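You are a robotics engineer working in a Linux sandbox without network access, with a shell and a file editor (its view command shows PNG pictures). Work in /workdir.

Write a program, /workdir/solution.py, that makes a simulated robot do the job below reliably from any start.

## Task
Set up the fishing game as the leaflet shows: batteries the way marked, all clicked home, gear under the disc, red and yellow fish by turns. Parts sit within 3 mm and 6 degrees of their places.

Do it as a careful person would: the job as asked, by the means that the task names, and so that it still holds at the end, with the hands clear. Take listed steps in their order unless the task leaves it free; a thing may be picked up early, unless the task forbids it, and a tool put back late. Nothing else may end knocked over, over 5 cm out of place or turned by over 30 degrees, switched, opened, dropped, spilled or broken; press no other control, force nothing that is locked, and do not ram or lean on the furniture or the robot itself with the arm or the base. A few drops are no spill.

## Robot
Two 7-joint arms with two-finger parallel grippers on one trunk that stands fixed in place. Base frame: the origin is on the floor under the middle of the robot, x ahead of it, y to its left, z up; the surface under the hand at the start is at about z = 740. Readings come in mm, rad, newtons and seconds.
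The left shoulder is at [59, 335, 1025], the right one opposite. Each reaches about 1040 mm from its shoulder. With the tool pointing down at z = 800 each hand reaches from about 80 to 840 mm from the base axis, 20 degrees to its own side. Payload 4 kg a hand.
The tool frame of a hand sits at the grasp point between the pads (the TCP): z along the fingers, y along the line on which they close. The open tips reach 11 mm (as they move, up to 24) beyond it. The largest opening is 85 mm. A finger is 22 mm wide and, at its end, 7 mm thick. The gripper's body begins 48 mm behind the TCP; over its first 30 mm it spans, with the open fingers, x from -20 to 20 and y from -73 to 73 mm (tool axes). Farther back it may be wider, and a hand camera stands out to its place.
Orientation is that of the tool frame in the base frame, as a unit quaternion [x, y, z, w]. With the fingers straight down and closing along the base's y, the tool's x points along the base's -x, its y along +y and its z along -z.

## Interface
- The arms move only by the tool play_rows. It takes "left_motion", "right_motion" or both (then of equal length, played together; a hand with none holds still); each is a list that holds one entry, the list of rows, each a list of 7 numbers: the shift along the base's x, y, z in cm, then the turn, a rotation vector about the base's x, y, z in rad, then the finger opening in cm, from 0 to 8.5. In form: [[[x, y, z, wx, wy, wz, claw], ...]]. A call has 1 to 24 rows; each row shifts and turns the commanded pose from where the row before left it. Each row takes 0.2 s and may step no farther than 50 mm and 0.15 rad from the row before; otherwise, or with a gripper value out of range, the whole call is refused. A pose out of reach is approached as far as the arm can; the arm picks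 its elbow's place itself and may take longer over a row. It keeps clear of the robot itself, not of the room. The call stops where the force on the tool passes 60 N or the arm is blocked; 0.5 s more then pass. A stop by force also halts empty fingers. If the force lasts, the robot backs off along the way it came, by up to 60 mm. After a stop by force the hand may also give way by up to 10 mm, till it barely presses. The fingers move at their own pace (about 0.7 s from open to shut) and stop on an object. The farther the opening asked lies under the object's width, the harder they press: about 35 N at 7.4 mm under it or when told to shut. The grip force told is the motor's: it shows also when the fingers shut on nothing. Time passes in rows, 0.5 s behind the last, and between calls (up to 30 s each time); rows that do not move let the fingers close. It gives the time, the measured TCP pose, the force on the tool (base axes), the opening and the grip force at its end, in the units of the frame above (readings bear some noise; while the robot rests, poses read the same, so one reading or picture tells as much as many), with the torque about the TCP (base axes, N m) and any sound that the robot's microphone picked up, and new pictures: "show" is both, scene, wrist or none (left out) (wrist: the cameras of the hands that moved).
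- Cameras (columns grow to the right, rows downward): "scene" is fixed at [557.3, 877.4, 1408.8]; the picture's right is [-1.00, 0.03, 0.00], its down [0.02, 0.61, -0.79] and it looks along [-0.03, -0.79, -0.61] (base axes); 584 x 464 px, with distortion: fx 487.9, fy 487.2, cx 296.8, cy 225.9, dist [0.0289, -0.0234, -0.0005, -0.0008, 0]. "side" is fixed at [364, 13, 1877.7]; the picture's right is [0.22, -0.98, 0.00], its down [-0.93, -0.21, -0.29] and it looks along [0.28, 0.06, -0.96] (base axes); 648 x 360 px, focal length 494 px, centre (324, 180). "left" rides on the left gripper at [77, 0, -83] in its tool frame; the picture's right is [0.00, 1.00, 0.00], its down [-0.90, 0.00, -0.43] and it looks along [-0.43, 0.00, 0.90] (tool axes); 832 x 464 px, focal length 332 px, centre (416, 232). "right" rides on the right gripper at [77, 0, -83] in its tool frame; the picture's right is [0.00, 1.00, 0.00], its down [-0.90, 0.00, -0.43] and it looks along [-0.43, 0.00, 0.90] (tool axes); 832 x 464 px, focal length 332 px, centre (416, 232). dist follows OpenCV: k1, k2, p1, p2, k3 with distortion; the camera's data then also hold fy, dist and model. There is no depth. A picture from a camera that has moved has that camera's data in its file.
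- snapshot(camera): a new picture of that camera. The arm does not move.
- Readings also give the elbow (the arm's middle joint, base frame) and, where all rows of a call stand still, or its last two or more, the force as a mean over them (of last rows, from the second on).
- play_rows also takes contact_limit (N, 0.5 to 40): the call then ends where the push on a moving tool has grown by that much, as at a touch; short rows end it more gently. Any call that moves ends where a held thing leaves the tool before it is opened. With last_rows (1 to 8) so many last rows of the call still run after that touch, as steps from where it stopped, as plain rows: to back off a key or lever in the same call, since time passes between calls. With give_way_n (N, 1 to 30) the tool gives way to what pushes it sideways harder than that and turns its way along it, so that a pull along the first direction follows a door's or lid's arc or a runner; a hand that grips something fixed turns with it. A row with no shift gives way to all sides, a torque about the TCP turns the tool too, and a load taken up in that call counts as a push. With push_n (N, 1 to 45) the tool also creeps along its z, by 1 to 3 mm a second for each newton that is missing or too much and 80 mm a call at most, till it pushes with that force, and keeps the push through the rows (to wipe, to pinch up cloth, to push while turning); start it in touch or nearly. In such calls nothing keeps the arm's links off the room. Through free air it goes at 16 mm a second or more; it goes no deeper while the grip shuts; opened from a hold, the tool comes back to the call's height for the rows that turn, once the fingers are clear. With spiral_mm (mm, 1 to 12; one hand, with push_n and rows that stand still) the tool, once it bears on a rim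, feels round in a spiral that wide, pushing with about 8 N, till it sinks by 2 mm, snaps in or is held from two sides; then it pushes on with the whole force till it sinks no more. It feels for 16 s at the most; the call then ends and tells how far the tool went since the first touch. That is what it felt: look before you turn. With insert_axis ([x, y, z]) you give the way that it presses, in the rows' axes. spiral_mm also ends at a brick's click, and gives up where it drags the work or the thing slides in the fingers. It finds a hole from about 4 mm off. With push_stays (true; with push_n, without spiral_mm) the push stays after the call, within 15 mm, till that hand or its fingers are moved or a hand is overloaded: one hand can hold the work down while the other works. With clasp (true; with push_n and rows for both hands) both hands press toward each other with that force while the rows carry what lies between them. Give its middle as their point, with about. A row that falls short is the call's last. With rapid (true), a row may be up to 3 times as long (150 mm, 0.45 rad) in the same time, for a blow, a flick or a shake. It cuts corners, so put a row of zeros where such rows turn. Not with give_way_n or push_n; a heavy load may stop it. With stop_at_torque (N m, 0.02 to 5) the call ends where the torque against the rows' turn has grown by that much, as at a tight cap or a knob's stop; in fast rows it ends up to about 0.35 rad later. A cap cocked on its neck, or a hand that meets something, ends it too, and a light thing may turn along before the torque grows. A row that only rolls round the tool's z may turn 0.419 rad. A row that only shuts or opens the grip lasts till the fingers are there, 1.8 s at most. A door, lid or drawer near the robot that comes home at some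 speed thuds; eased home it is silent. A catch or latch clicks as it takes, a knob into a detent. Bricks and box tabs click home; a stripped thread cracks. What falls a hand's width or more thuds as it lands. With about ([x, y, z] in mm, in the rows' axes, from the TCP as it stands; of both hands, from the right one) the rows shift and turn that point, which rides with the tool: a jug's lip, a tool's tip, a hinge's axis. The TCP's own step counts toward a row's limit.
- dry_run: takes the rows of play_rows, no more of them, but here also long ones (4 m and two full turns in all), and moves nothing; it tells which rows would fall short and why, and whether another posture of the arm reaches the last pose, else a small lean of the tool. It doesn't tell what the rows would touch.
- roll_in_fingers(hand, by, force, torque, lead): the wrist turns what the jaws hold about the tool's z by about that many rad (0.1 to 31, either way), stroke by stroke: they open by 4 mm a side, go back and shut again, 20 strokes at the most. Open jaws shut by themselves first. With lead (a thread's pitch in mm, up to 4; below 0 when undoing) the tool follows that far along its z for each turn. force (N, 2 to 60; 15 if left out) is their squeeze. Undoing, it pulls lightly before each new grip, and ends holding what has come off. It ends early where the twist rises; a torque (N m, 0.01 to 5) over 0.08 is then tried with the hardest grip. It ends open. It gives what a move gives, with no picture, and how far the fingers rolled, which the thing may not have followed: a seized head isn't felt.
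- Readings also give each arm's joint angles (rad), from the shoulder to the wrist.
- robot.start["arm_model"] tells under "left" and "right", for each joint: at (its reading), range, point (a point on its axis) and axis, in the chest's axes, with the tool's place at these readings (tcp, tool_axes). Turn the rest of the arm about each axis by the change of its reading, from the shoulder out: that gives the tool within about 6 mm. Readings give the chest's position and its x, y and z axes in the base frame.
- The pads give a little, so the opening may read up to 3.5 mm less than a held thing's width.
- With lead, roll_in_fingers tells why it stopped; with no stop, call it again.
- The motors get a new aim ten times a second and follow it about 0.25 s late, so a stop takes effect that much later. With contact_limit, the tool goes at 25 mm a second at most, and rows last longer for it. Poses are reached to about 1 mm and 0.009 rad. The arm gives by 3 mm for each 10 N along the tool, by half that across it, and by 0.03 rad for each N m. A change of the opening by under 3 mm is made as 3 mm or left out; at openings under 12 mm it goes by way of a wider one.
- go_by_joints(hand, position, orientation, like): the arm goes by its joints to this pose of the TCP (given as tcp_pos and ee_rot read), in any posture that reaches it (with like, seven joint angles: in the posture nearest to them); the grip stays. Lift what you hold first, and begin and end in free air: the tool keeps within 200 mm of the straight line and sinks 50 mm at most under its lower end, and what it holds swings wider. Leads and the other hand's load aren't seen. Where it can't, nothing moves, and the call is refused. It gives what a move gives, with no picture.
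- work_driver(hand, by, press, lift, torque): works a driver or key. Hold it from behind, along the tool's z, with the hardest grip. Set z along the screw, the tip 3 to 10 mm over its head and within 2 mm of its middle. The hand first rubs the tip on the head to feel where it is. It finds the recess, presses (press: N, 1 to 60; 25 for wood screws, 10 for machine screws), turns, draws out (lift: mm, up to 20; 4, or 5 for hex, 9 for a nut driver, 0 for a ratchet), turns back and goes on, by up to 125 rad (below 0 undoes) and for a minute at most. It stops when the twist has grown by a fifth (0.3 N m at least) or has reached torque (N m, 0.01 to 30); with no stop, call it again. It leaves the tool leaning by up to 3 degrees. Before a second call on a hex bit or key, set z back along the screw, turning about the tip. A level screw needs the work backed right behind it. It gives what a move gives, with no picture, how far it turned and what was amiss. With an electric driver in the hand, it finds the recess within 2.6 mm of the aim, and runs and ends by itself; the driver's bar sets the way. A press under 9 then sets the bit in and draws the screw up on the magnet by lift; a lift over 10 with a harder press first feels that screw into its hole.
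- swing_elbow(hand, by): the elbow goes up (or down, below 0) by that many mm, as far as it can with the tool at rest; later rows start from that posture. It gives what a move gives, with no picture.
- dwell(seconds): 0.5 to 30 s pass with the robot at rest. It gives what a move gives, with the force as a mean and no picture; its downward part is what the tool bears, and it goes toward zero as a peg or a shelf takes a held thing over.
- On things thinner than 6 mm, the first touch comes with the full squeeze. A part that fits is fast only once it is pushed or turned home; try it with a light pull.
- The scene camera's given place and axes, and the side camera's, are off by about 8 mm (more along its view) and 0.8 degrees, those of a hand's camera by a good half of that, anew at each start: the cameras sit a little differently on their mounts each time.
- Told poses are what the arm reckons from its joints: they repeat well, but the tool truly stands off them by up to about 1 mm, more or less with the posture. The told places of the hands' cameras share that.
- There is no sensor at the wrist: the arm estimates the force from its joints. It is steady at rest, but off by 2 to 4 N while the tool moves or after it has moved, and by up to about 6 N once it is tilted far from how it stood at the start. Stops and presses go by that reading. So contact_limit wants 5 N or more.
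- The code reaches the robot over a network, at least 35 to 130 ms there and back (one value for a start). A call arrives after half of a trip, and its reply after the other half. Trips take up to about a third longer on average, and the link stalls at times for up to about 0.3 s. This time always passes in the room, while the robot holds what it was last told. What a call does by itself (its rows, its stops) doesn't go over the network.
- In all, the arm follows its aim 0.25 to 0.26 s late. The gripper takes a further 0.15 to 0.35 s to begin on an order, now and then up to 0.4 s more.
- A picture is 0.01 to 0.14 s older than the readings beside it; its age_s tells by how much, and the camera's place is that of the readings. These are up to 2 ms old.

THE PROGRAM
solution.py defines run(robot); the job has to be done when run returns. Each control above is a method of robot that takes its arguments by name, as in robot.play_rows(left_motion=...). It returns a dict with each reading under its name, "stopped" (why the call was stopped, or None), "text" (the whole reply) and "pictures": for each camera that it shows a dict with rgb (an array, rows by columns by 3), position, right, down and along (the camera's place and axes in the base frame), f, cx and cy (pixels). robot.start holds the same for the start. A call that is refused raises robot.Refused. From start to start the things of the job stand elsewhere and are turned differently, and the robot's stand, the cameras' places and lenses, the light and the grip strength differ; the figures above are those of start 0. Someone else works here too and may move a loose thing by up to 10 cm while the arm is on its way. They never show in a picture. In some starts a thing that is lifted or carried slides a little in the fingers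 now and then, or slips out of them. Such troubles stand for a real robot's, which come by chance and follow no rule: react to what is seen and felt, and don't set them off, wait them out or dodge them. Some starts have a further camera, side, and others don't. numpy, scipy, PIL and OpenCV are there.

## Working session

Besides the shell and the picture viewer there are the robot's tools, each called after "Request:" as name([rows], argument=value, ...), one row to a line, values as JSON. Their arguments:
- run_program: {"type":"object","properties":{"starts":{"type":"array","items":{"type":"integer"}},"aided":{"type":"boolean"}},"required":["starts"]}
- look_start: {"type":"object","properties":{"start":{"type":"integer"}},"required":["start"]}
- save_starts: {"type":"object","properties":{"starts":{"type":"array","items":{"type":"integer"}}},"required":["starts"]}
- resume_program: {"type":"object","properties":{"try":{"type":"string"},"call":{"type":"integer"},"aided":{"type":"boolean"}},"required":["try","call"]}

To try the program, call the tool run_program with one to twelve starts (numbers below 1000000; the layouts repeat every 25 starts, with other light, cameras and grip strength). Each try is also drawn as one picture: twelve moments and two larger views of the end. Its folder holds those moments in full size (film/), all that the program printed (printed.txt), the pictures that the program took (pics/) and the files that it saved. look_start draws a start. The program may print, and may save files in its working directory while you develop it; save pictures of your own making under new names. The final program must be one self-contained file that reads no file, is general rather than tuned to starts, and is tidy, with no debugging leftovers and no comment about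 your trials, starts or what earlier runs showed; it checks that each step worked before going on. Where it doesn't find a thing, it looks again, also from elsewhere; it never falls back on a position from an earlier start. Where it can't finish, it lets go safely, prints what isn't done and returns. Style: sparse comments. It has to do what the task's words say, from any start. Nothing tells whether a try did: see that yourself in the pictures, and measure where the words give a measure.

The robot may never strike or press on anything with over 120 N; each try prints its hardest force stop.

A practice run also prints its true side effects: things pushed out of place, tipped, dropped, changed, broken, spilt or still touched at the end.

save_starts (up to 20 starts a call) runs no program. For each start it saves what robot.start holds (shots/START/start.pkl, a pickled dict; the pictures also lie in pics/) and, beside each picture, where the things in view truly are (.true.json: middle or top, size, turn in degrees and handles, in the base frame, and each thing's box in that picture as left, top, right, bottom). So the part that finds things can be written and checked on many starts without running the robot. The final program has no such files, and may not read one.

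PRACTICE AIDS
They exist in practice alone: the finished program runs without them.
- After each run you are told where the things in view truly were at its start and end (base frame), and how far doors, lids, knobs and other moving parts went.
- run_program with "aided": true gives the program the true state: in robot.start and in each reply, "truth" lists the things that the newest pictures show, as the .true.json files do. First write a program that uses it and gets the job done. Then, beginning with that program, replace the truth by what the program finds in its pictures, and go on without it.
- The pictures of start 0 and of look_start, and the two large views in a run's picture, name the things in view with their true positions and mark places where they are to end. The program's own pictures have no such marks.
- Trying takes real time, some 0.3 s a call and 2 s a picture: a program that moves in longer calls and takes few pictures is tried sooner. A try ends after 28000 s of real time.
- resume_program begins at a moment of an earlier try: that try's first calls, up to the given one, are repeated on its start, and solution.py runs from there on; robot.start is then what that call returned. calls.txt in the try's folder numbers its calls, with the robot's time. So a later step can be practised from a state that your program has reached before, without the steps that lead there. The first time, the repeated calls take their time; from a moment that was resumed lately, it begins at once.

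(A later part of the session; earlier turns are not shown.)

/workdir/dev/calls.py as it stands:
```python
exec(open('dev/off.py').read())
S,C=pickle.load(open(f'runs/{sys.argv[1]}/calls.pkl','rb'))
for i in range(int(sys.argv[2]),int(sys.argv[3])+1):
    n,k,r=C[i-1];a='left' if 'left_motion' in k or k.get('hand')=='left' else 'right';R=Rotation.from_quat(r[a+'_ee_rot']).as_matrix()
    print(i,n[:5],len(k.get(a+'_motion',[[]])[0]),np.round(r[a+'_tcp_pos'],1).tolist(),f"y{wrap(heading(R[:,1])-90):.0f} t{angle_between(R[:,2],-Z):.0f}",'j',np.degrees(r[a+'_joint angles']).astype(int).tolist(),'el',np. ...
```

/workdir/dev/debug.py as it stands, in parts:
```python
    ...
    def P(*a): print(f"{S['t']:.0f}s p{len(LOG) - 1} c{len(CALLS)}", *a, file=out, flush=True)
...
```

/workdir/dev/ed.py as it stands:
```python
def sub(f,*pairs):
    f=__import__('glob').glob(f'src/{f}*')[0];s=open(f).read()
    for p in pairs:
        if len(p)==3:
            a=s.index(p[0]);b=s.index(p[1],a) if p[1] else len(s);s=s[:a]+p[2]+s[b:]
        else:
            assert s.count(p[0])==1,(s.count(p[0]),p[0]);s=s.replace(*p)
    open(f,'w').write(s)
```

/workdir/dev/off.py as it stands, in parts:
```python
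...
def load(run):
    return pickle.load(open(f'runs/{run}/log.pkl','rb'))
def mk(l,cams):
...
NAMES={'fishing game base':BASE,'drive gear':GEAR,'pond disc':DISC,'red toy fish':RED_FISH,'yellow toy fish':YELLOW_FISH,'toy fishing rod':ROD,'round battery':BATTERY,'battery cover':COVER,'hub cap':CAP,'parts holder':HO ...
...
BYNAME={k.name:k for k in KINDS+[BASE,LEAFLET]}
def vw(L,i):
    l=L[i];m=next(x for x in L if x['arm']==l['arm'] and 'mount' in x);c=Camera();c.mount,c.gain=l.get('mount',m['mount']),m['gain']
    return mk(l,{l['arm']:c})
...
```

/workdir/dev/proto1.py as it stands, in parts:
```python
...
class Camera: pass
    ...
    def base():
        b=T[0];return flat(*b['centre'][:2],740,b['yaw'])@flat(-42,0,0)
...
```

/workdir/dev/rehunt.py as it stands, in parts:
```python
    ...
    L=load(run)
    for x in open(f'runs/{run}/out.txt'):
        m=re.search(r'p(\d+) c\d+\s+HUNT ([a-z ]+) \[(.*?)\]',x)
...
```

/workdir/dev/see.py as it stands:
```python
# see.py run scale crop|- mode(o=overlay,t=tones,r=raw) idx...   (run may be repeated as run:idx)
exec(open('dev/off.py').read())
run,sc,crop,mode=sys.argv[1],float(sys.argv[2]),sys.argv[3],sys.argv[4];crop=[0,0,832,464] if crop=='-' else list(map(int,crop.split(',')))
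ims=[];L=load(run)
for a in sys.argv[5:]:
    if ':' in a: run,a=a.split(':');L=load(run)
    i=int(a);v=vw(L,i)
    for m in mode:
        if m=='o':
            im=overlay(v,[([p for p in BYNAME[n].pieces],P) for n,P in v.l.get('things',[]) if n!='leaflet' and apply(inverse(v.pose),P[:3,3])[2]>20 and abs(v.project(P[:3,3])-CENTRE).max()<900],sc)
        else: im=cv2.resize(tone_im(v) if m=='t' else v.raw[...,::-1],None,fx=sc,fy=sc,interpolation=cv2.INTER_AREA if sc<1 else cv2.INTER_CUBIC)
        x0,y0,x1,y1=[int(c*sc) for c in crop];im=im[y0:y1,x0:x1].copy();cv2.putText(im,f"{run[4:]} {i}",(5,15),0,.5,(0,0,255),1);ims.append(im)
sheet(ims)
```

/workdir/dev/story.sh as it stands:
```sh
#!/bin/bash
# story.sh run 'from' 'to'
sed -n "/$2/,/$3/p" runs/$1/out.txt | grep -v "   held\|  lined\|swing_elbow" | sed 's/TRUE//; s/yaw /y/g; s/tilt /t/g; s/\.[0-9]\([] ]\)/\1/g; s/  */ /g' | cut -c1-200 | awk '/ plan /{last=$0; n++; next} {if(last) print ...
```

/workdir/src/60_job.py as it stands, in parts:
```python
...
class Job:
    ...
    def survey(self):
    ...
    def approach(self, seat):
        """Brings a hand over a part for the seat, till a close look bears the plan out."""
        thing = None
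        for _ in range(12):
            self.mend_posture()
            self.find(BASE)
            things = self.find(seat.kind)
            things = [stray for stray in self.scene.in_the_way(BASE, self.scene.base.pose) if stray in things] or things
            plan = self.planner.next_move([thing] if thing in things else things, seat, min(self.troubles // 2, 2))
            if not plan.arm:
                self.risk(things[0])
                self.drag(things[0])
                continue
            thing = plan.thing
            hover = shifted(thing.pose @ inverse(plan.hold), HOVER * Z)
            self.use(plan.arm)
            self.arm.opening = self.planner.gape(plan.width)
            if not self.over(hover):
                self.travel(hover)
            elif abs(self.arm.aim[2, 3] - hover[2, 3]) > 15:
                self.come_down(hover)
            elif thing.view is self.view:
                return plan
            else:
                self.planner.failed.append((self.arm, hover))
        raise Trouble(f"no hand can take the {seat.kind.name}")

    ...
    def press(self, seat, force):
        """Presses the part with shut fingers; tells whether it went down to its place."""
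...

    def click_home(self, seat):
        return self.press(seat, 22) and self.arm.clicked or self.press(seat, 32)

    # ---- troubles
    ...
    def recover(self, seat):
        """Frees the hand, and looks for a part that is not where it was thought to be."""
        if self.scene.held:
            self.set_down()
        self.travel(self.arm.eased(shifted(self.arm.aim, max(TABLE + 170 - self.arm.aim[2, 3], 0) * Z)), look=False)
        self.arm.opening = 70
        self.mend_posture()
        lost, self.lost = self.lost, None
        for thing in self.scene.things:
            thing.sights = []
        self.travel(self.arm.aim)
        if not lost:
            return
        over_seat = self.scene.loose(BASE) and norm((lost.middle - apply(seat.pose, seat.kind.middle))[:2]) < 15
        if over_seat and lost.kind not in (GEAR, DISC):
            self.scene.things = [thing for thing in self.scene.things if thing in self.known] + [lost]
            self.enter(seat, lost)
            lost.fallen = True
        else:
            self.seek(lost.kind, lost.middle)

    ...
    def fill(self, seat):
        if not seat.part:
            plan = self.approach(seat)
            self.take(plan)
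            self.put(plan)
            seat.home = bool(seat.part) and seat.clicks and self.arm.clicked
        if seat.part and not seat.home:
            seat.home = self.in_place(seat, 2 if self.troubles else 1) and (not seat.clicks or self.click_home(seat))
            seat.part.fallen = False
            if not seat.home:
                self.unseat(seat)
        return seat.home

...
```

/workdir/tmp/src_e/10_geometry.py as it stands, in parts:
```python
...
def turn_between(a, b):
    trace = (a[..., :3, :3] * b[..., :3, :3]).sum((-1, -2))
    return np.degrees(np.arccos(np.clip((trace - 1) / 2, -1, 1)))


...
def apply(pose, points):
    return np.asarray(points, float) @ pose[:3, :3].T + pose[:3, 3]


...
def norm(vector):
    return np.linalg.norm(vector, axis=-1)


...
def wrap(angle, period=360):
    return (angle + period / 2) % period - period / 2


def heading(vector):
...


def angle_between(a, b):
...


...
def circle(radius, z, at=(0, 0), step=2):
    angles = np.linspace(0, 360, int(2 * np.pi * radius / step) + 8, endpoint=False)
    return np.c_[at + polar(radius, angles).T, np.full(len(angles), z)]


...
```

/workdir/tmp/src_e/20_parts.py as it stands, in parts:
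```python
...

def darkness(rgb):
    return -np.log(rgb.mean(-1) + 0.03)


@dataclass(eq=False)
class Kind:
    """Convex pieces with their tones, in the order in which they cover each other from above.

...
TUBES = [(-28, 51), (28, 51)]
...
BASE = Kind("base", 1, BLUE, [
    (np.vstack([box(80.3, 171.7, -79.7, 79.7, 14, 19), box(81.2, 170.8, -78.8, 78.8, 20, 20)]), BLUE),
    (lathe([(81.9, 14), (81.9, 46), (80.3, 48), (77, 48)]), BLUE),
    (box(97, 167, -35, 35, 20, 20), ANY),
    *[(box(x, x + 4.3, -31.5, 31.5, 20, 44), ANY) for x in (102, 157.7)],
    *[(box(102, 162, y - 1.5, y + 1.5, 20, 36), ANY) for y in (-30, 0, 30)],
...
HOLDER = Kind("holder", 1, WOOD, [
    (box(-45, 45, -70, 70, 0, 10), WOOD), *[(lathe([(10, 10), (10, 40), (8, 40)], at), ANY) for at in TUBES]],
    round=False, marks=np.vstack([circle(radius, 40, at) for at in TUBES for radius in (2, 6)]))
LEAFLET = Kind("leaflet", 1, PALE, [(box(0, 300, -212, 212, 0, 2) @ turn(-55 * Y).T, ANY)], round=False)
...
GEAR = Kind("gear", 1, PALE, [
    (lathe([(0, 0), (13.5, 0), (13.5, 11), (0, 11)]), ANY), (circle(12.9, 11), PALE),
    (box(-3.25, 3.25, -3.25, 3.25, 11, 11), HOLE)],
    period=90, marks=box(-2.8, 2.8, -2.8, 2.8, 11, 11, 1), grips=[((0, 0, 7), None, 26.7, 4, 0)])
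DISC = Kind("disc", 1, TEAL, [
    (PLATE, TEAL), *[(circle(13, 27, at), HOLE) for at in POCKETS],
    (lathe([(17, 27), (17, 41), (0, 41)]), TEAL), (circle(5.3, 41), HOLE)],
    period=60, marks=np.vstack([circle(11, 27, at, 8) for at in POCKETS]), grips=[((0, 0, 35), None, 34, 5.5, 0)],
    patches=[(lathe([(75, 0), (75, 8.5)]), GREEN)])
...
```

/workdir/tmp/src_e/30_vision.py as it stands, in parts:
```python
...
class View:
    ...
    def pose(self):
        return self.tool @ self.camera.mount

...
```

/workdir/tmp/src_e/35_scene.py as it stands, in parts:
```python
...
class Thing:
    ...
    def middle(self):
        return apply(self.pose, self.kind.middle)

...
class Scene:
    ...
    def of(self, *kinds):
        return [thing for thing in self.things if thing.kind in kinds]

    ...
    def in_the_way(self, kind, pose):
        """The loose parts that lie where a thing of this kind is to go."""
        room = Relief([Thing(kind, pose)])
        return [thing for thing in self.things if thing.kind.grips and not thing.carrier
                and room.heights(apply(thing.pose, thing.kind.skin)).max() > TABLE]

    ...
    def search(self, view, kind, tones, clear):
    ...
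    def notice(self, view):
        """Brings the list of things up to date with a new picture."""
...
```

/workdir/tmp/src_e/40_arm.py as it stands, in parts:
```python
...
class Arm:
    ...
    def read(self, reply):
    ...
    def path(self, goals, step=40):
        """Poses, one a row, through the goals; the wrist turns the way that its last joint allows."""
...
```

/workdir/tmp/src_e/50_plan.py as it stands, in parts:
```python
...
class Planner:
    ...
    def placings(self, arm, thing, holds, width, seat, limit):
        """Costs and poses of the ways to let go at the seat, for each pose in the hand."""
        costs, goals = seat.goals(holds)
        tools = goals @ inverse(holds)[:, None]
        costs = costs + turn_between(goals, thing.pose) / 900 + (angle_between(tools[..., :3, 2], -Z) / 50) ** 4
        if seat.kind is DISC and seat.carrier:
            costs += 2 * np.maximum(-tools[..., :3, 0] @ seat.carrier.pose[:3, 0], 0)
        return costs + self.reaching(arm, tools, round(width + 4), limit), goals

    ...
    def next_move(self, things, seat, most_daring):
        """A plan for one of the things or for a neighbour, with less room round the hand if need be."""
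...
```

```bash
cd /workdir; export OMP_NUM_THREADS=1; cat > tmp/e.py <<'EOF'
exec(open('dev/ed.py').read())
sub('60',('''            things = [stray for stray in self.scene.in_the_way(BASE, self.scene.base.pose) if stray in things] or things
            plan = self.planner.next_move([thing] if thing in things else things, seat, min(self.troubles // 2, 2))
''','''            strays = [stray for stray in self.scene.in_the_way(BASE, self.scene.base.pose) if stray in things]
            things, daring = (strays, 2) if strays else (things, min(self.troubles // 2, 2))
            plan = self.planner.next_move([thing] if thing in things else things, seat, daring)
'''),('''lost.kind not in (GEAR, DISC):''','''lost.kind is not DISC:'''),
('''    def click_home(self, seat):
        return self.press(seat, 22) and self.arm.clicked or self.press(seat, 32)
''','''    def send_home(self, seat):
        if seat.clicks:
            return self.press(seat, 22) and self.arm.clicked or self.press(seat, 32)
        return not (seat.kind is GEAR and seat.part.fallen) or self.press(seat, 8)
'''),
('''and (not seat.clicks or self.click_home(seat))''','''and self.send_home(seat)'''))
sub('50',('''        costs = costs + turn_between(goals, thing.pose) / 900 + (angle_between(tools[..., :3, 2], -Z) / 50) ** 4
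''','''        arrived = thing is self.scene.held and norm((seat.pose - thing.pose)[:2, 3]) < 30
        costs = costs + turn_between(goals, thing.pose) / (60 if arrived else 900)
        costs += (angle_between(tools[..., :3, 2], -Z) / 50) ** 4
'''))
EOF
python tmp/e.py;  grep -B3 -A8 "met something" runs/022_start420/out.txt | sed 's/TRUE//; s/yaw /y/g; s/tilt /t/g; s/  */ /g' | cut -c1-190; for s in 401 406 408 420 422; do grep -B2 -A5 "slipped" runs/022_start$s/out.txt | grep -v "plan\|swing" | sed 's/TRUE//; s/yaw /y/g; s/tilt /t/g; s/  */ /g' | cut -c1-150; echo; done
```

```text
46s p9 c14 plan battery 0.7 (0.2s) right w 25.6 [ 521.7 -109.2 772.7] y-90 t0 -> seat [372.7 28.7 802. ] y-167 t0 | thing [ 521.7 -109.2 752.8] y-90 t90 d[ 0.7 -0.2 -0.2] y-90.0 t0
59s p10 c15 plan battery 0.1 (0.1s) right w 25.6 [ 521.1 -108.7 772.7] y-91 t0 -> seat [372.3 29.2 801.9] y-167 t0 | thing [ 521.1 -108.7 752.8] y-91 t90 d[ 0.1 0.3 -0.2] y-90.0 t0
63s p11 c17 plan battery 0.1 (0.1s) right w 25.6 [ 521.3 -108.8 772.7] y-90 t0 -> seat [372.3 29.2 801.9] y-167 t0 | thing [ 521.3 -108.8 752.7] y-90 t90 d[ 0.3 0.2 -0.3] y-90.0 t0
67s p12 c19 TROUBLE in take the fingers met something above the battery [ 521.2 -107.8 784.2] y-90 t0 w 39.5
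73s p13 c21 scene -battery[ 521. -109. 753.] +battery[ 573. -102. 753.]t90
84s p15 c24 swing_elbow [ 17. 36. -14. 85. 10. 61. 103.]
92s p16 c26 HUNT battery [ 521. -109. 753.] (0s) [0.9 1. ] askew False [ 573.2 -101.2 752.8] y20 t90 d[-0.8 -0.2 -0.2] y20.0 t157
92s p16 c26 plan battery 0.7 (0.2s) right w 25.6 [ 573.2 -101.2 772.7] y-160 t0 -> seat [372.3 29.8 802. ] y13 t0 | thing [ 573.2 -101.2 752.8] y20 t90 d[-0.8 -0.2 -0.2] y20.0 t157
98s p17 c27 plan battery 0.5 (0.1s) right w 25.6 [ 572.9 -101.8 772.7] y-161 t0 -> seat [372.5 28.9 802.1] y13 t0 | thing [ 572.9 -101.8 752.7] y19 t90 d[-1.1 -0.8 -0.3] y20.0 t157
102s p18 c29 plan battery 0.4 (0.1s) right w 25.6 [ 573. -101.8 772.7] y-161 t0 -> seat [372.5 28.9 802. ] y13 t0 | thing [ 572.9 -101.8 752.7] y19 t90 d[-1.1 -0.8 -0.3] y20.0 t157
109s p20 c33 held [ 572.8 -101.7 752.6] y19 t90 d[-1.2 -0.7 -0.4] y19.0 t157
111s p20 c34 took w 25.5
620s p101 c237 took w 24.1
624s p102 c238 STOP stopped in row 16 (left hand): the held thing left the tool; the commanded pose is now the measured one
624s p102 c238 TROUBLE in line_up the yellow fish has slipped out of the fingers [462.1 74. 878.3] y-147 t0 w 13.2
630s p103 c240 scene +yellow fish[482. 162. 752.]t88
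650s p106 c245 HUNT yellow fish [462. 74. 856.] (0s) [0.9 1. ] askew False [484.5 143.1 751.3] y96 t88 d[-0.6 1. 0. ] y-176.0 t90
655s p107 c246 scene -rod[ 581. -243. 820.] -rod[ 549. -291. 820.] +rod[ 580. -231. 820.]t0 +rod[ 550. -285. 820.]t0
--
670s p110 c252 held [484.3 143.6 750.7] y94 t88 d[-0.1 1.6 -0.5] y-176.0 t90
672s p110 c253 STOP stopped in row 5 (left hand): the held thing left the tool; the commanded pose is now the measured one
672s p110 c253 TROUBLE in take the yellow fish has slipped out of the fingers [481.9 172.2 807.3] y-87 t30 w 14.8
678s p111 c256 scene +yellow fish[485. 152. 752.]t88
701s p114 c262 HUNT yellow fish [482. 163. 788.] (0s) [0.9 1. ] askew False [490.1 132.5 751.3] y101 t88 d[ 0.2 1.1 -0. ] y-168.0 t90

258s p43 c97 took w 32.7
262s p44 c98 STOP stopped in row 7 (left hand): the held thing left the tool; the commanded pose is now the measured one
262s p44 c98 TROUBLE in line_up the disc has slipped out of the fingers [580.4 216. 883.8] y78 t0 w 24.3
266s p45 c100 scene +disc[610. 251. 760.]t0
285s p48 c104 HUNT disc [581. 217. 851.] (0s) [0.9 1. ] askew False [610.8 251.3 739.9] y-26 t0 d[-0.2 0.3 0.4] y-86.0 t0

593s p92 c214 took w 24.5
598s p93 c215 STOP stopped in row 15 (left hand): the held thing left the tool; the commanded pose is now the measured one
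598s p93 c215 TROUBLE in line_up the yellow fish has slipped out of the fingers [449.1 -34.3 877.4] y-130 t0 w 12.9
603s p94 c217 scene +yellow fish[463. 46. 752.]t88
622s p97 c221 HUNT yellow fish [448. -35. 855.] (0s) [0.8 1. ] askew False [458.6 26.4 751.3] y79 t88 d[0.6 0.9 0. ] y-11.0 t90
--
757s p116 c268 took w 24.1
763s p116 c270 STOP stopped in row 8 (left hand): the held thing left the tool; the commanded pose is now the measured one
763s p116 c270 TROUBLE in line_up the yellow fish has slipped out of the fingers [508.8 50.9 798.7] y163 t41 w 12.9
770s p117 c273 scene +yellow fish[546. -29. 752.]t88
787s p120 c277 HUNT yellow fish [505. 38. 782.] (0s) [0.9 1. ] askew False [527.5 -37.7 751.3] y20 t88 d[ 1.2 -1.7 0. ] y109.0 t90
794s p121 c279 scene -rod[ 542. -373. 820.] +rod[ 539. -380. 820.]t0

385s p64 c146 held [680.4 121.7 739.9] y-179 t0 d[ 0.4 0.8 -0.1] y-174.0 t0
387s p64 c147 STOP stopped in row 5 (left hand): the held thing left the tool; the commanded pose is now the measured one
387s p64 c147 TROUBLE in take the red fish has slipped out of the fingers [680.8 121.5 818.7] y46 t0 w 13.3
392s p65 c149 scene +red fish[680. 122. 760.]t0
411s p68 c153 HUNT red fish [680. 121. 796.] (0s) [0.8 1. ] askew False [679.6 121.7 740. ] y-153 t0 d[-0.4 -0.3 -0. ] y-157.0 t0
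423s p71 c159 held [680. 121.7 740. ] y-157 t0 d[ 0. -0.4 0. ] y-157.0 t0

352s p60 c138 took w 24.0
355s p61 c139 STOP stopped in row 11 (left hand): the held thing left the tool; the commanded pose is now the measured one
355s p61 c139 TROUBLE in line_up the red fish has slipped out of the fingers [552.2 202.2 840.8] y105 t0 w 12.8
359s p62 c141 scene +red fish[575. 235. 752.]t88
376s p65 c145 HUNT red fish [552. 203. 819.] (0s) [0.9 1. ] askew False [564.8 251.9 751.3] y-59 t88 d[ 0.2 -1.1 0. ] y-149.0 t90
```

```bash
cd /workdir; cat src/10*; awk 'length>120 {print FILENAME": "FNR": "length}' src/*.py; cat > dev/unused.py <<'EOF'
import ast,re,collections,glob
s=''.join(l for f in sorted(glob.glob('src/*.py')) for l in open(f) if not l.rstrip().endswith('# dbg'))
t=ast.parse(s);defs=set();loads=collections.Counter()
for n in ast.walk(t):
    if isinstance(n,(ast.FunctionDef,ast.ClassDef)): defs.add(n.name)
    if isinstance(n,ast.alias): defs.add(n.asname or n.name)
    if isinstance(n,ast.Name): (loads.update([n.id]) if isinstance(n.ctx,ast.Load) else defs.add(n.id))
    if isinstance(n,ast.Attribute): (loads.update([n.attr]) if isinstance(n.ctx,ast.Load) else defs.add(n.attr))
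print('never loaded',sorted(d for d in defs if not loads[d]))
import builtins
for f in ast.walk(t):
    if isinstance(f,ast.FunctionDef):
        st={n.id for n in ast.walk(f) if isinstance(n,ast.Name) and isinstance(n.ctx,ast.Store)}|{a.arg for a in f.args.args}
        ld={n.id for n in ast.walk(f) if isinstance(n,ast.Name) and isinstance(n.ctx,ast.Load)}
        if st-ld-{'_'}: print(f.name,st-ld-{'_'})
args={a.arg for n in ast.walk(t) if isinstance(n,ast.arguments) for a in n.args+[x for x in (n.vararg,n.kwarg) if x]}
print('undefined',{n.id for n in ast.walk(t) if isinstance(n,ast.Name)}-defs-args-set(dir(builtins)))
EOF
python dev/unused.py
```

```text
"""Sets up the fishing game. Lengths are in mm and angles in degrees; poses are 4 x 4 matrices."""
from collections import namedtuple
from contextlib import suppress
from copy import copy
from dataclasses import dataclass, field
from functools import lru_cache
from itertools import chain, product

import cv2
import numpy as np
from scipy.ndimage import maximum_filter1d
from scipy.spatial import ConvexHull
from scipy.spatial.transform import Rotation

TABLE = 740.0
X, Y, Z = np.eye(3)


# ---------------------------------------------------------------- geometry

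def frame(position=(0, 0, 0), axes=np.eye(3)):
    pose = np.zeros(axes.shape[:-2] + (4, 4))
    pose[..., :3, :3], pose[..., :3, 3], pose[..., 3, 3] = axes, position, 1
    return pose


def turn(vector):
    return Rotation.from_rotvec(np.radians(vector)).as_matrix()


def turn_of(axes):
    return np.degrees(Rotation.from_matrix(axes).as_rotvec())


def turn_between(a, b):
    trace = (a[..., :3, :3] * b[..., :3, :3]).sum((-1, -2))
    return np.degrees(np.arccos(np.clip((trace - 1) / 2, -1, 1)))


def flat(x, y, z, yaw=0.0):
    return frame((x, y, z), turn(Z * yaw))


def inverse(pose):
    return np.linalg.inv(pose)


def apply(pose, points):
    return np.asarray(points, float) @ pose[:3, :3].T + pose[:3, 3]


def shifted(pose, by):
    return frame(pose[..., :3, 3] + by, pose[..., :3, :3])


def turned_about(pose, vector, point):
    axes = turn(vector)
    return frame(point - axes @ point, axes) @ pose


def norm(vector):
    return np.linalg.norm(vector, axis=-1)


def unit(vector):
    return vector / (norm(vector)[..., None] + 1e-12)


def wrap(angle, period=360):
    return (angle + period / 2) % period - period / 2


def heading(vector):
    return np.degrees(np.arctan2(vector[..., 1], vector[..., 0]))


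def angle_between(a, b):
    return np.degrees(np.arccos(np.clip((unit(a) * unit(b)).sum(-1), -1, 1)))


def angle_about(a, b, axis):
    return np.degrees(np.arctan2((np.cross(a, b) * axis).sum(-1), (a * b).sum(-1)))


def swing(a, b):
    """The shortest turn vector that takes direction a to direction b."""
    return unit(np.cross(a, b) + 1e-9 * X) * angle_between(a, b)


def polar(radius, angle):
    return radius * np.array([np.cos(np.radians(angle)), np.sin(np.radians(angle))])


def pointing_down(position, yaw):
    """A tool pose whose camera looks toward the heading yaw."""
    return frame(position, turn(Z * yaw) @ np.diag([-1.0, 1, -1]))


def nudged(pose, change, point):
    """The pose turned about a point and shifted; change holds the shift, then the turn."""
    return shifted(turned_about(pose, change[3:], point), change[:3])


def first(pair):
    return pair[0]


def spaced(start, end, step):
    return np.linspace(start, end, int(np.ceil(np.max(np.abs(np.subtract(end, start))) / step)) + 1)


def circle(radius, z, at=(0, 0), step=2):
    angles = np.linspace(0, 360, int(2 * np.pi * radius / step) + 8, endpoint=False)
    return np.c_[at + polar(radius, angles).T, np.full(len(angles), z)]


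def lathe(profile, at=(0, 0), step=2):
    """Points on the surface that a profile of (radius, z) pairs sweeps about the z axis."""
    return np.vstack([circle(*ring, at, step) for a, b in zip(profile, profile[1:])
                      for ring in spaced(a, b, step)])


def box(x0, x1, y0, y1, z0, z1, step=2):
    """Points on the faces of a box."""
    grid = np.stack(np.meshgrid(spaced(x0, x1, step), spaced(y0, y1, step), spaced(z0, z1, step)), -1)
    grid = grid.reshape(-1, 3)
    return grid[((grid == [x0, y0, z0]) | (grid == [x1, y1, z1])).any(1)]


src/20_parts.py: 68: 121
src/35_scene.py: 494: 122
src/50_plan.py: 36: 122
src/50_plan.py: 267: 124
src/60_job.py: 54: 121
src/60_job.py: 201: 121
src/60_job.py: 368: 123
never loaded ['_', '__init__', '__post_init__', 'run']
cells {'self'}
explain {'self'}
spots {'self'}
undefined {'refusal', 'problem', 'trouble'}
```

```bash
cd /workdir; cat dev/moved.py; python dev/moved.py '022_start405' 2>&1 | tail -20
```

```text
exec(open('dev/off.py').read())
for run in sorted(g[5:] for a in sys.argv[1:] for g in glob.glob(f'runs/{a}')):
    try: L=load(run)
    except: continue
    seen=[];o=[]
    for i,l in enumerate(L):
        for t in l['truth'] or []:
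            c=np.array(t['centre'])
            if t['name'] not in NAMES and 'leaflet' not in t['name'] or t['foot_top_z'][0]>752: continue
            if not any(n==t['name'] and norm(c-p)<6 for n,p in seen):
                if i>9 and norm(l['tool'][:3,3]-c)>50 and any(n==t['name'] for n,p in seen): o.append(f"p{i} {t['name']} {c.astype(int).tolist()} from {min((p for n,p in seen if n==t['name']),key=lambda p:norm(p-c)).astype(int).tolist()}")
                seen.append((t['name'],c))
    if o: print(run,o[:3])
022_start405 ['p21 parts holder [543, -261, 783] from [620, -296, 760]', 'p23 toy fishing rod [589, -267, 820] from [671, -268, 820]', 'p23 toy fishing rod [597, -322, 820] from [589, -267, 820]']
```

```bash
cd /workdir; export OMP_NUM_THREADS=1; dev/story.sh 022_start405 'DONE battery' 'plan cover' 20; python dev/calls.py 022_start405 30 50 | cut -c1-170; python dev/see.py 022_start405 0.6 - o 18 19 20 21 22 23
```

```text
112s p17 c36 DONE battery cpu 5
2x 116s p18 c37 plan battery 0 (0.1s) right w 25 [ 780 -321. 773] y-155 t10 -> seat [ 609 -165 807] y93 t10 | thing [ 782 -320 752] y25 t90 d[-1 -0 -0] y26 t0
126s p20 c42 took w 25.6
131s p21 c43 scene +rod[ 552. -200. 756.]t90 +rod[ 537. -170. 766.]t90
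144s p23 c50 scene -rod[ 536. -167. 771.]
144s p23 c50 put battery short -0 d[-1 1 -0] y-85 t0
144s p23 c50 in_place True battery [1, 0]
151s p23 c52 TEXT heard: snap
154s p24 c54 scene -rod[ 548. -206. 756.]
154s p24 c54 press True short -0 d[-1 1 -0] y-85 t3
154s p24 c54 DONE battery cpu 7
30 play_ 3 [641.1, -168.1, 802.4] y-87 t0 j [8, 54, -13, 67, 12, 59, 69] el [398, -283, 1271] F [1, 1, 0] w 29.6  
31 play_ 4 [641.2, -167.8, 818.2] y-87 t0 j [8, 53, -13, 67, 12, 61, 69] el [393, -284, 1278] F [1, 1, -1] w 29.6  
32 play_ 5 [640.9, -168.2, 857.7] y-87 t0 j [8, 50, -14, 64, 11, 66, 70] el [381, -287, 1294] F [1, 0, -1] w 29.6  
33 play_ 7 [640.9, -168.5, 826.1] y-87 t0 j [8, 52, -14, 66, 12, 62, 69] el [390, -285, 1282] F [1, 0, 0] w 0.0  
34 play_ 15 [641.6, -168.1, 809.5] y-87 t0 j [8, 53, -13, 68, 13, 59, 69] el [395, -284, 1276] F [0, 2, 2] w 0.0 stopped in row 14 (right hand): the forc heard: snap
35 play_ 3 [640.7, -168.1, 829.1] y-87 t0 j [8, 52, -14, 67, 12, 61, 69] el [388, -285, 1285] F [1, 0, -1] w 0.0  
36 play_ 3 [641.0, -167.7, 863.9] y-87 t0 j [8, 49, -14, 65, 12, 66, 70] el [377, -287, 1298] F [1, 0, -1] w 40.0  
37 play_ 14 [778.8, -320.5, 842.4] y-158 t10 j [-1, 60, -1, 44, -3, 65, 23] el [427, -344, 1230] F [0, 1, 0] w 40.0  
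38 play_ 5 [781.1, -320.8, 809.0] y-155 t10 j [-1, 63, -2, 45, -2, 62, 26] el [435, -348, 1215] F [1, 1, 0] w 40.0  
39 play_ 10 [781.1, -321.0, 773.7] y-155 t10 j [-1, 65, -2, 47, -2, 58, 27] el [443, -348, 1199] F [2, 0, -1] w 40.0  
40 play_ 3 [781.3, -321.1, 774.0] y-155 t10 j [-1, 65, -2, 47, -2, 58, 27] el [442, -348, 1199] F [2, 0, -1] w 25.6  
41 play_ 3 [781.3, -321.1, 774.0] y-155 t10 j [-1, 65, -2, 47, -2, 58, 27] el [442, -348, 1199] F [2, 0, -1] w 25.6  
42 play_ 5 [780.3, -320.6, 809.7] y-155 t10 j [-1, 63, -2, 45, -2, 62, 26] el [434, -348, 1216] F [2, 0, -3] w 25.6  
43 play_ 21 [609.5, -165.7, 839.9] y93 t10 j [37, 51, 31, 72, -16, 64, -94] el [326, -135, 1286] F [4, 0, -2] w 25.6  
44 play_ 3 [610.8, -166.5, 839.7] y93 t10 j [37, 51, 31, 72, -16, 64, -94] el [327, -135, 1285] F [3, 0, -2] w 25.6  
45 play_ 3 [611.2, -166.8, 830.0] y94 t11 j [37, 52, 31, 72, -15, 63, -94] el [330, -131, 1279] F [3, -1, 0] w 25.6  
46 play_ 5 [611.2, -166.6, 820.1] y93 t10 j [37, 52, 31, 73, -16, 61, -94] el [332, -131, 1277] F [3, 0, 0] w 25.6  
47 play_ 8 [610.7, -167.3, 807.9] y93 t10 j [36, 53, 30, 73, -17, 60, -94] el [337, -131, 1271] F [3, -2, 0] w 25.6  
48 play_ 3 [610.8, -167.1, 808.3] y93 t10 j [36, 53, 30, 73, -17, 60, -94] el [337, -131, 1271] F [3, -1, 0] w 29.6  
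49 play_ 4 [611.5, -167.0, 823.5] y93 t10 j [36, 52, 31, 72, -16, 62, -94] el [333, -133, 1278] F [2, -1, -1] w 29.6  
50 play_ 5 [611.4, -166.6, 862.9] y93 t10 j [37, 50, 32, 69, -15, 68, -94] el [323, -139, 1292] F [2, 0, -2] w 29.6  
```

View /workdir/tmp/a.png

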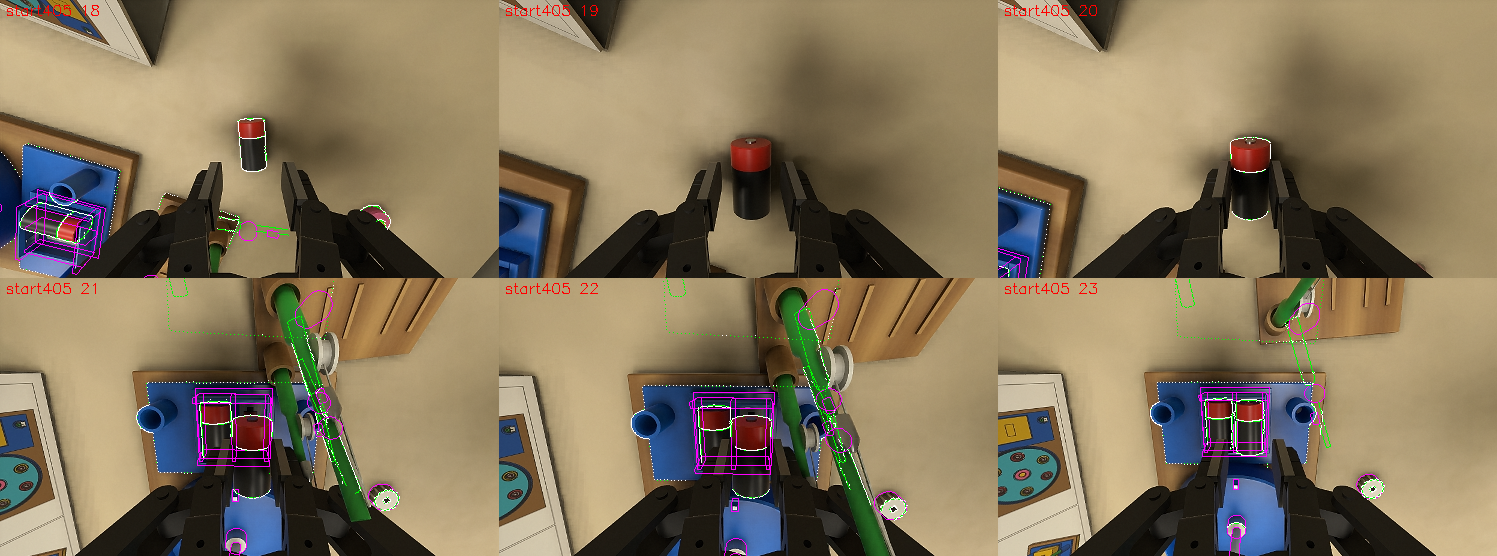

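```bash
cd /workdir; export OMP_NUM_THREADS=1; sed -n '1,/DONE battery/p' runs/022_start405/out.txt | grep scene | sed 's/  */ /g' | cut -c1-420; python dev/see.py 022_start405 0.6 - o 1 3 7 8 9 10; python - <<'EOF'
exec(open('dev/off.py').read())
L=load('022_start405')
for i in (1,3,7,8,9,10,17,18,20):
    print(i,[(n,apply(P,BYNAME[n].middle).round().tolist(),round(P[2,2],1)) for n,P in L[i].get('things',[]) if n in('rod','holder')])
EOF
```

```text
52s p9 c15 scene +base[621. -78. 776.]t0 +disc[498. 209. 760.]t0 +holder[ 618. -298. 760.]t0 +battery[460. -25. 753.]t90 +battery[ 780. -314. 753.]t90 +red fish[607. 363. 760.]t0 +red fish[763. 114. 760.]t0 +red fish[672. 217. 760.]t0 +yellow fish[515. 401. 760.]t0 +yellow fish[763. 311. 760.]t0 +yellow fish[712. 164. 760.]t0 +rod[ 565. -324. 820.]t0 +rod[ 568. -268. 820.]t0 +rod[ 731. -372. 746.]t90 +gear[454. -87. 
52s p9 c15 scene -rod[ 568. -268. 820.] -rod[ 731. -372. 746.] +cover[ 551. -407. 758.]t0
52s p9 c15 scene +rod[ 568. -268. 820.]t0
52s p9 c15 scene -rod[ 565. -324. 820.] -rod[ 568. -268. 820.] +hub cap[ 746. -485. 749.]t0
52s p9 c15 scene +rod[ 567. -323. 820.]t0 +rod[ 567. -267. 820.]t0
52s p9 c15 scene -rod[ 567. -267. 820.]
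52s p9 c15 scene +rod[ 568. -263. 820.]t0
52s p9 c15 scene -rod[ 567. -323. 820.] -rod[ 568. -263. 820.]
52s p9 c15 scene +rod[ 568. -324. 820.]t0 +rod[ 568. -268. 820.]t0
52s p9 c15 scene -rod[ 568. -268. 820.] +rod[ 691. -349. 756.]t90
1 [('holder', [618.0, -298.0, 760.0], np.float64(1.0)), ('rod', [565.0, -324.0, 820.0], np.float64(1.0))]
3 [('holder', [618.0, -295.0, 760.0], np.float64(1.0))]
7 [('holder', [619.0, -295.0, 760.0], np.float64(1.0))]
8 [('holder', [619.0, -295.0, 760.0], np.float64(1.0)), ('rod', [568.0, -324.0, 820.0], np.float64(1.0)), ('rod', [568.0, -268.0, 820.0], np.float64(1.0))]
9 [('holder', [619.0, -296.0, 760.0], np.float64(1.0)), ('rod', [568.0, -324.0, 820.0], np.float64(1.0)), ('rod', [691.0, -349.0, 756.0], np.float64(-0.0))]
10 [('holder', [619.0, -296.0, 760.0], np.float64(1.0)), ('rod', [568.0, -324.0, 820.0], np.float64(1.0)), ('rod', [691.0, -349.0, 756.0], np.float64(-0.0))]
17 [('holder', [618.0, -296.0, 760.0], np.float64(1.0)), ('rod', [568.0, -324.0, 820.0], np.float64(1.0)), ('rod', [691.0, -346.0, 756.0], np.float64(-0.0))]
18 [('holder', [618.0, -296.0, 760.0], np.float64(1.0)), ('rod', [568.0, -324.0, 820.0], np.float64(1.0)), ('rod', [691.0, -346.0, 756.0], np.float64(-0.0))]
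20 [('holder', [618.0, -296.0, 760.0], np.float64(1.0)), ('rod', [568.0, -324.0, 820.0], np.float64(1.0)), ('rod', [691.0, -346.0, 756.0], np.float64(-0.0))]
```

View /workdir/tmp/a.png

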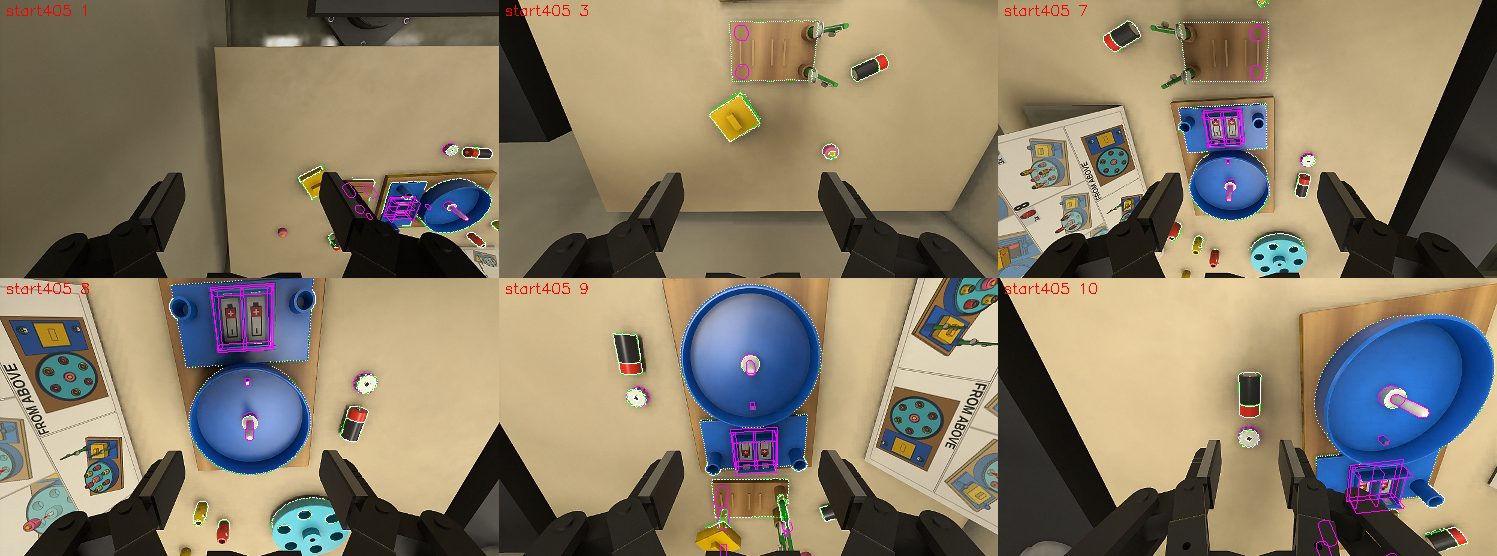

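```bash
cd /workdir; export OMP_NUM_THREADS=1; cat > dev/survey.py <<'EOF'
# survey.py part nparts globs : replays the survey of logged runs and compares with the truth
exec(open('dev/off.py').read())
import os,re
runs=sorted(os.path.basename(d) for g in sys.argv[3:] for d in glob.glob('runs/'+g) if os.path.exists(d+'/log.pkl') and os.path.exists(d+'/out.txt'))
n=0
for run in runs[int(sys.argv[1])::int(sys.argv[2])]:
    m=re.search(r'p(\d+) c\d+ calibrated right',open(f'runs/{run}/out.txt').read())
    if not m: continue
    L=load(run);sc=Scene();T=[];n+=1
    try: views=[vw(L,i) for i in range(int(m[1])+1)]
    except Exception: continue
    for v in views:
        sc.notice(v)
        for t in v.l['truth'] or []:
            if t['name'] in NAMES and not any(u['name']==t['name'] and norm(np.subtract(u['centre'],t['centre']))<5 for u in T): T.append(t)
    if not T: continue
    o=[f"MISS {t['name']} {t['centre']}" for t in T if not any(norm(th.middle-t['centre'])<12 for th in sc.of(NAMES[t['name']]))]
    o+=[f"PHANTOM {th.kind.name} {th.middle.round()}" for th in sc.things if th.kind is not LEAFLET and not any(NAMES[t['name']] is th.kind and norm(th.middle-t['centre'])<12 for t in T)]
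    o+=[f"HOLDER {wrap(heading(h.pose[:,0])-t['yaw']):.0f}" for h in sc.of(HOLDER) for t in T if NAMES[t['name']] is HOLDER and abs(wrap(heading(h.pose[:,0])-t['yaw']))>8]
    o+=['NO LEAFLET']*(not sc.of(LEAFLET))
    if o: print(run,*o,flush=True)
print('checked',n)
EOF
cat > tmp/e.py <<'EOF'
exec(open('dev/ed.py').read())
sub('20',('''def darkness(rgb):
    return -np.log(rgb.mean(-1) + 0.03)
''','''def darkness(rgb):
    return -np.log(rgb.mean(-1) + 0.03)


def greenness(rgb):
    return np.clip(1 - rgb[..., ::2].max(-1) / (rgb[..., 1] + 1e-3), 0, 0.2) * 5 + darkness(rgb) / 20
'''),('''marks=np.vstack([circle(radius, 40, at) for at in TUBES for radius in (2, 6)]))''',
'''marks=np.vstack([circle(3, z, at) for at in TUBES for z in (42, 54, 66)]), cue=greenness)'''))
EOF
python tmp/e.py; time (python dev/survey.py 0 2 '01*' '02*' & python dev/survey.py 1 2 '01*' '02*'; wait)
```

```text
010_start2 PHANTOM yellow fish [ 930. -292.  752.] NO LEAFLET
010_start11 PHANTOM yellow fish [ 921. -239.  752.] NO LEAFLET
010_start4 PHANTOM yellow fish [ 912. -208.  752.] NO LEAFLET
010_start5 PHANTOM yellow fish [ 863. -172.  752.] NO LEAFLET
010_start9 PHANTOM yellow fish [909. -91. 752.] NO LEAFLET
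010_start6 PHANTOM yellow fish [895.  35. 752.] PHANTOM yellow fish [ 883. -163.  752.] PHANTOM yellow fish [894.   7. 760.] NO LEAFLET
011_start107 MISS round battery [639.0, -398.0, 753.0] PHANTOM battery [ 650. -424.  753.] PHANTOM yellow fish [916. -78. 752.] NO LEAFLET
011_start112 PHANTOM yellow fish [ 911. -157.  752.] NO LEAFLET
011_start114 MISS drive gear [595.0, -428.0, 745.0] MISS yellow toy fish [736.0, 163.0, 760.0] MISS red toy fish [718.0, 263.0, 760.0] MISS yellow toy fish [621.0, 345.0, 760.0] MISS red toy fish [566.0, 397.0, 760.0] MISS yellow toy fish [694.0, 323.0, 760.0] MISS hub cap [698.0, -398.0, 749.0] PHANTOM red fish [716. 277. 760.] PHANTOM yellow fish [697. 343. 760.] PHANTOM yellow fish [744. 174. 760.] PHANTOM hub cap [ 705. -422.  749.] PHANTOM yellow fish [ 864. -170.  760.] PHANTOM red fish [565. 424. 760.] PHANTOM yellow fish [622. 367. 760.] PHANTOM battery [ 428. -138.  784.] NO LEAFLET
011_start115 MISS toy fishing rod [630.0, -242.0, 820.0] MISS toy fishing rod [631.0, -298.0, 820.0] PHANTOM rod [ 660. -415.  746.] PHANTOM yellow fish [932.  -9. 752.] PHANTOM rod [ 528. -301.  820.] PHANTOM yellow fish [ 916. -207.  752.] PHANTOM rod [ 655. -327.  756.] HOLDER -180 NO LEAFLET
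011_start116 PHANTOM yellow fish [ 929. -252.  752.] NO LEAFLET
011_start118 PHANTOM rod [ 862. -395.  746.] PHANTOM rod [ 820. -380.  746.] PHANTOM yellow fish [ 922. -145.  752.] NO LEAFLET
012_start107 PHANTOM yellow fish [915. -78. 752.] NO LEAFLET
012_start114 MISS red toy fish [566.0, 397.0, 760.0] MISS hub cap [698.0, -398.0, 749.0] PHANTOM yellow fish [ 863. -174.  760.] NO LEAFLET
012_start112 PHANTOM battery [631. -90. 784.] PHANTOM yellow fish [ 914. -158.  752.] NO LEAFLET
012_start121 PHANTOM yellow fish [ 875. -384.  752.] NO LEAFLET
012_start119 PHANTOM yellow fish [ 615. -459.  760.] PHANTOM yellow fish [ 922. -287.  752.] NO LEAFLET
013_start107 PHANTOM yellow fish [915. -78. 752.] NO LEAFLET
012_start124 PHANTOM yellow fish [ 930. -342.  752.] NO LEAFLET
014_start201 PHANTOM yellow fish [ 907. -259.  752.] NO LEAFLET
014_start200 PHANTOM yellow fish [ 940. -110.  752.] NO LEAFLET
014_start210 PHANTOM yellow fish [ 889. -188.  760.] NO LEAFLET
014_start203 PHANTOM yellow fish [ 662. -536.  752.] PHANTOM yellow fish [ 888. -230.  752.] NO LEAFLET
014_start213 PHANTOM yellow fish [ 934. -297.  752.] NO LEAFLET
014_start212 PHANTOM yellow fish [ 919. -163.  752.] PHANTOM yellow fish [928.  12. 752.] NO LEAFLET
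014_start222 PHANTOM yellow fish [915.  -8. 752.] PHANTOM yellow fish [ 899. -205.  752.] PHANTOM yellow fish [915. -36. 760.] NO LEAFLET
014_start214 PHANTOM yellow fish [ 859. -174.  752.] NO LEAFLET
016_start107 PHANTOM yellow fish [915. -77. 752.] NO LEAFLET
015_start200 PHANTOM yellow fish [ 940. -110.  752.] NO LEAFLET
017_start302 PHANTOM yellow fish [ 930. -289.  752.] NO LEAFLET
017_start309 PHANTOM yellow fish [ 928. -129.  752.] NO LEAFLET
016_start222 PHANTOM yellow fish [915.  -9. 752.] PHANTOM yellow fish [ 898. -206.  752.] NO LEAFLET
018_start311 PHANTOM yellow fish [929. -42. 752.] PHANTOM yellow fish [ 922. -241.  752.] NO LEAFLET
017_start305 MISS red toy fish [765.0, 113.0, 760.0] PHANTOM yellow fish [ 862. -173.  752.] NO LEAFLET
018_start304 PHANTOM yellow fish [ 945. -250.  752.] NO LEAFLET
019_start325 PHANTOM yellow fish [ 940. -109.  752.] NO LEAFLET
018_start313 PHANTOM yellow fish [ 929. -295.  752.] NO LEAFLET
019_start331 PHANTOM yellow fish [ 887. -166.  752.] NO LEAFLET
019_start328 PHANTOM yellow fish [ 889. -230.  752.] NO LEAFLET
020_start328 PHANTOM yellow fish [ 881. -231.  752.] NO LEAFLET
020_start332 PHANTOM yellow fish [910. -75. 752.] NO LEAFLET
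020_start342 PHANTOM yellow fish [ 849. -279.  760.] NO LEAFLET
020_start335 PHANTOM rod [ 453. -350.  820.] PHANTOM yellow fish [ 898. -198.  752.] NO LEAFLET
021_start328 PHANTOM yellow fish [ 889. -229.  752.] NO LEAFLET
021_start350 MISS red toy fish [691.0, 395.0, 760.0] MISS round battery [739.0, -425.0, 753.0] PHANTOM yellow fish [ 941. -110.  752.] NO LEAFLET
021_start367 PHANTOM yellow fish [ 875. -154.  752.] NO LEAFLET
021_start361 PHANTOM yellow fish [ 919. -236.  752.] PHANTOM yellow fish [921. -61. 752.] NO LEAFLET
022_start401 PHANTOM yellow fish [ 904. -259.  752.] NO LEAFLET
022_start403 MISS toy fishing rod [670.0, -430.0, 820.0] PHANTOM yellow fish [ 882. -232.  752.] PHANTOM rod [ 679. -440.  820.] HOLDER 180 NO LEAFLET
022_start406 PHANTOM yellow fish [ 882. -162.  752.] NO LEAFLET
022_start405 PHANTOM yellow fish [ 862. -173.  752.] NO LEAFLET
022_start408 PHANTOM yellow fish [ 905. -220.  760.] PHANTOM gear [ 869. -269.  746.] NO LEAFLET
022_start410 MISS red toy fish [725.0, 48.0, 760.0] PHANTOM yellow fish [ 831. -399.  760.] PHANTOM red fish [736.  50. 752.] PHANTOM yellow fish [ 898. -199.  752.] NO LEAFLET
022_start413 PHANTOM yellow fish [ 933. -298.  752.] NO LEAFLET
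022_start421 MISS red toy fish [897.0, 138.0, 760.0] PHANTOM red fish [900. 151. 752.] PHANTOM yellow fish [ 880. -381.  760.] NO LEAFLET
checked 28
022_start423 NO LEAFLET
checked 28
real	8m13.962s
user	16m5.954s
sys	0m4.192s
```

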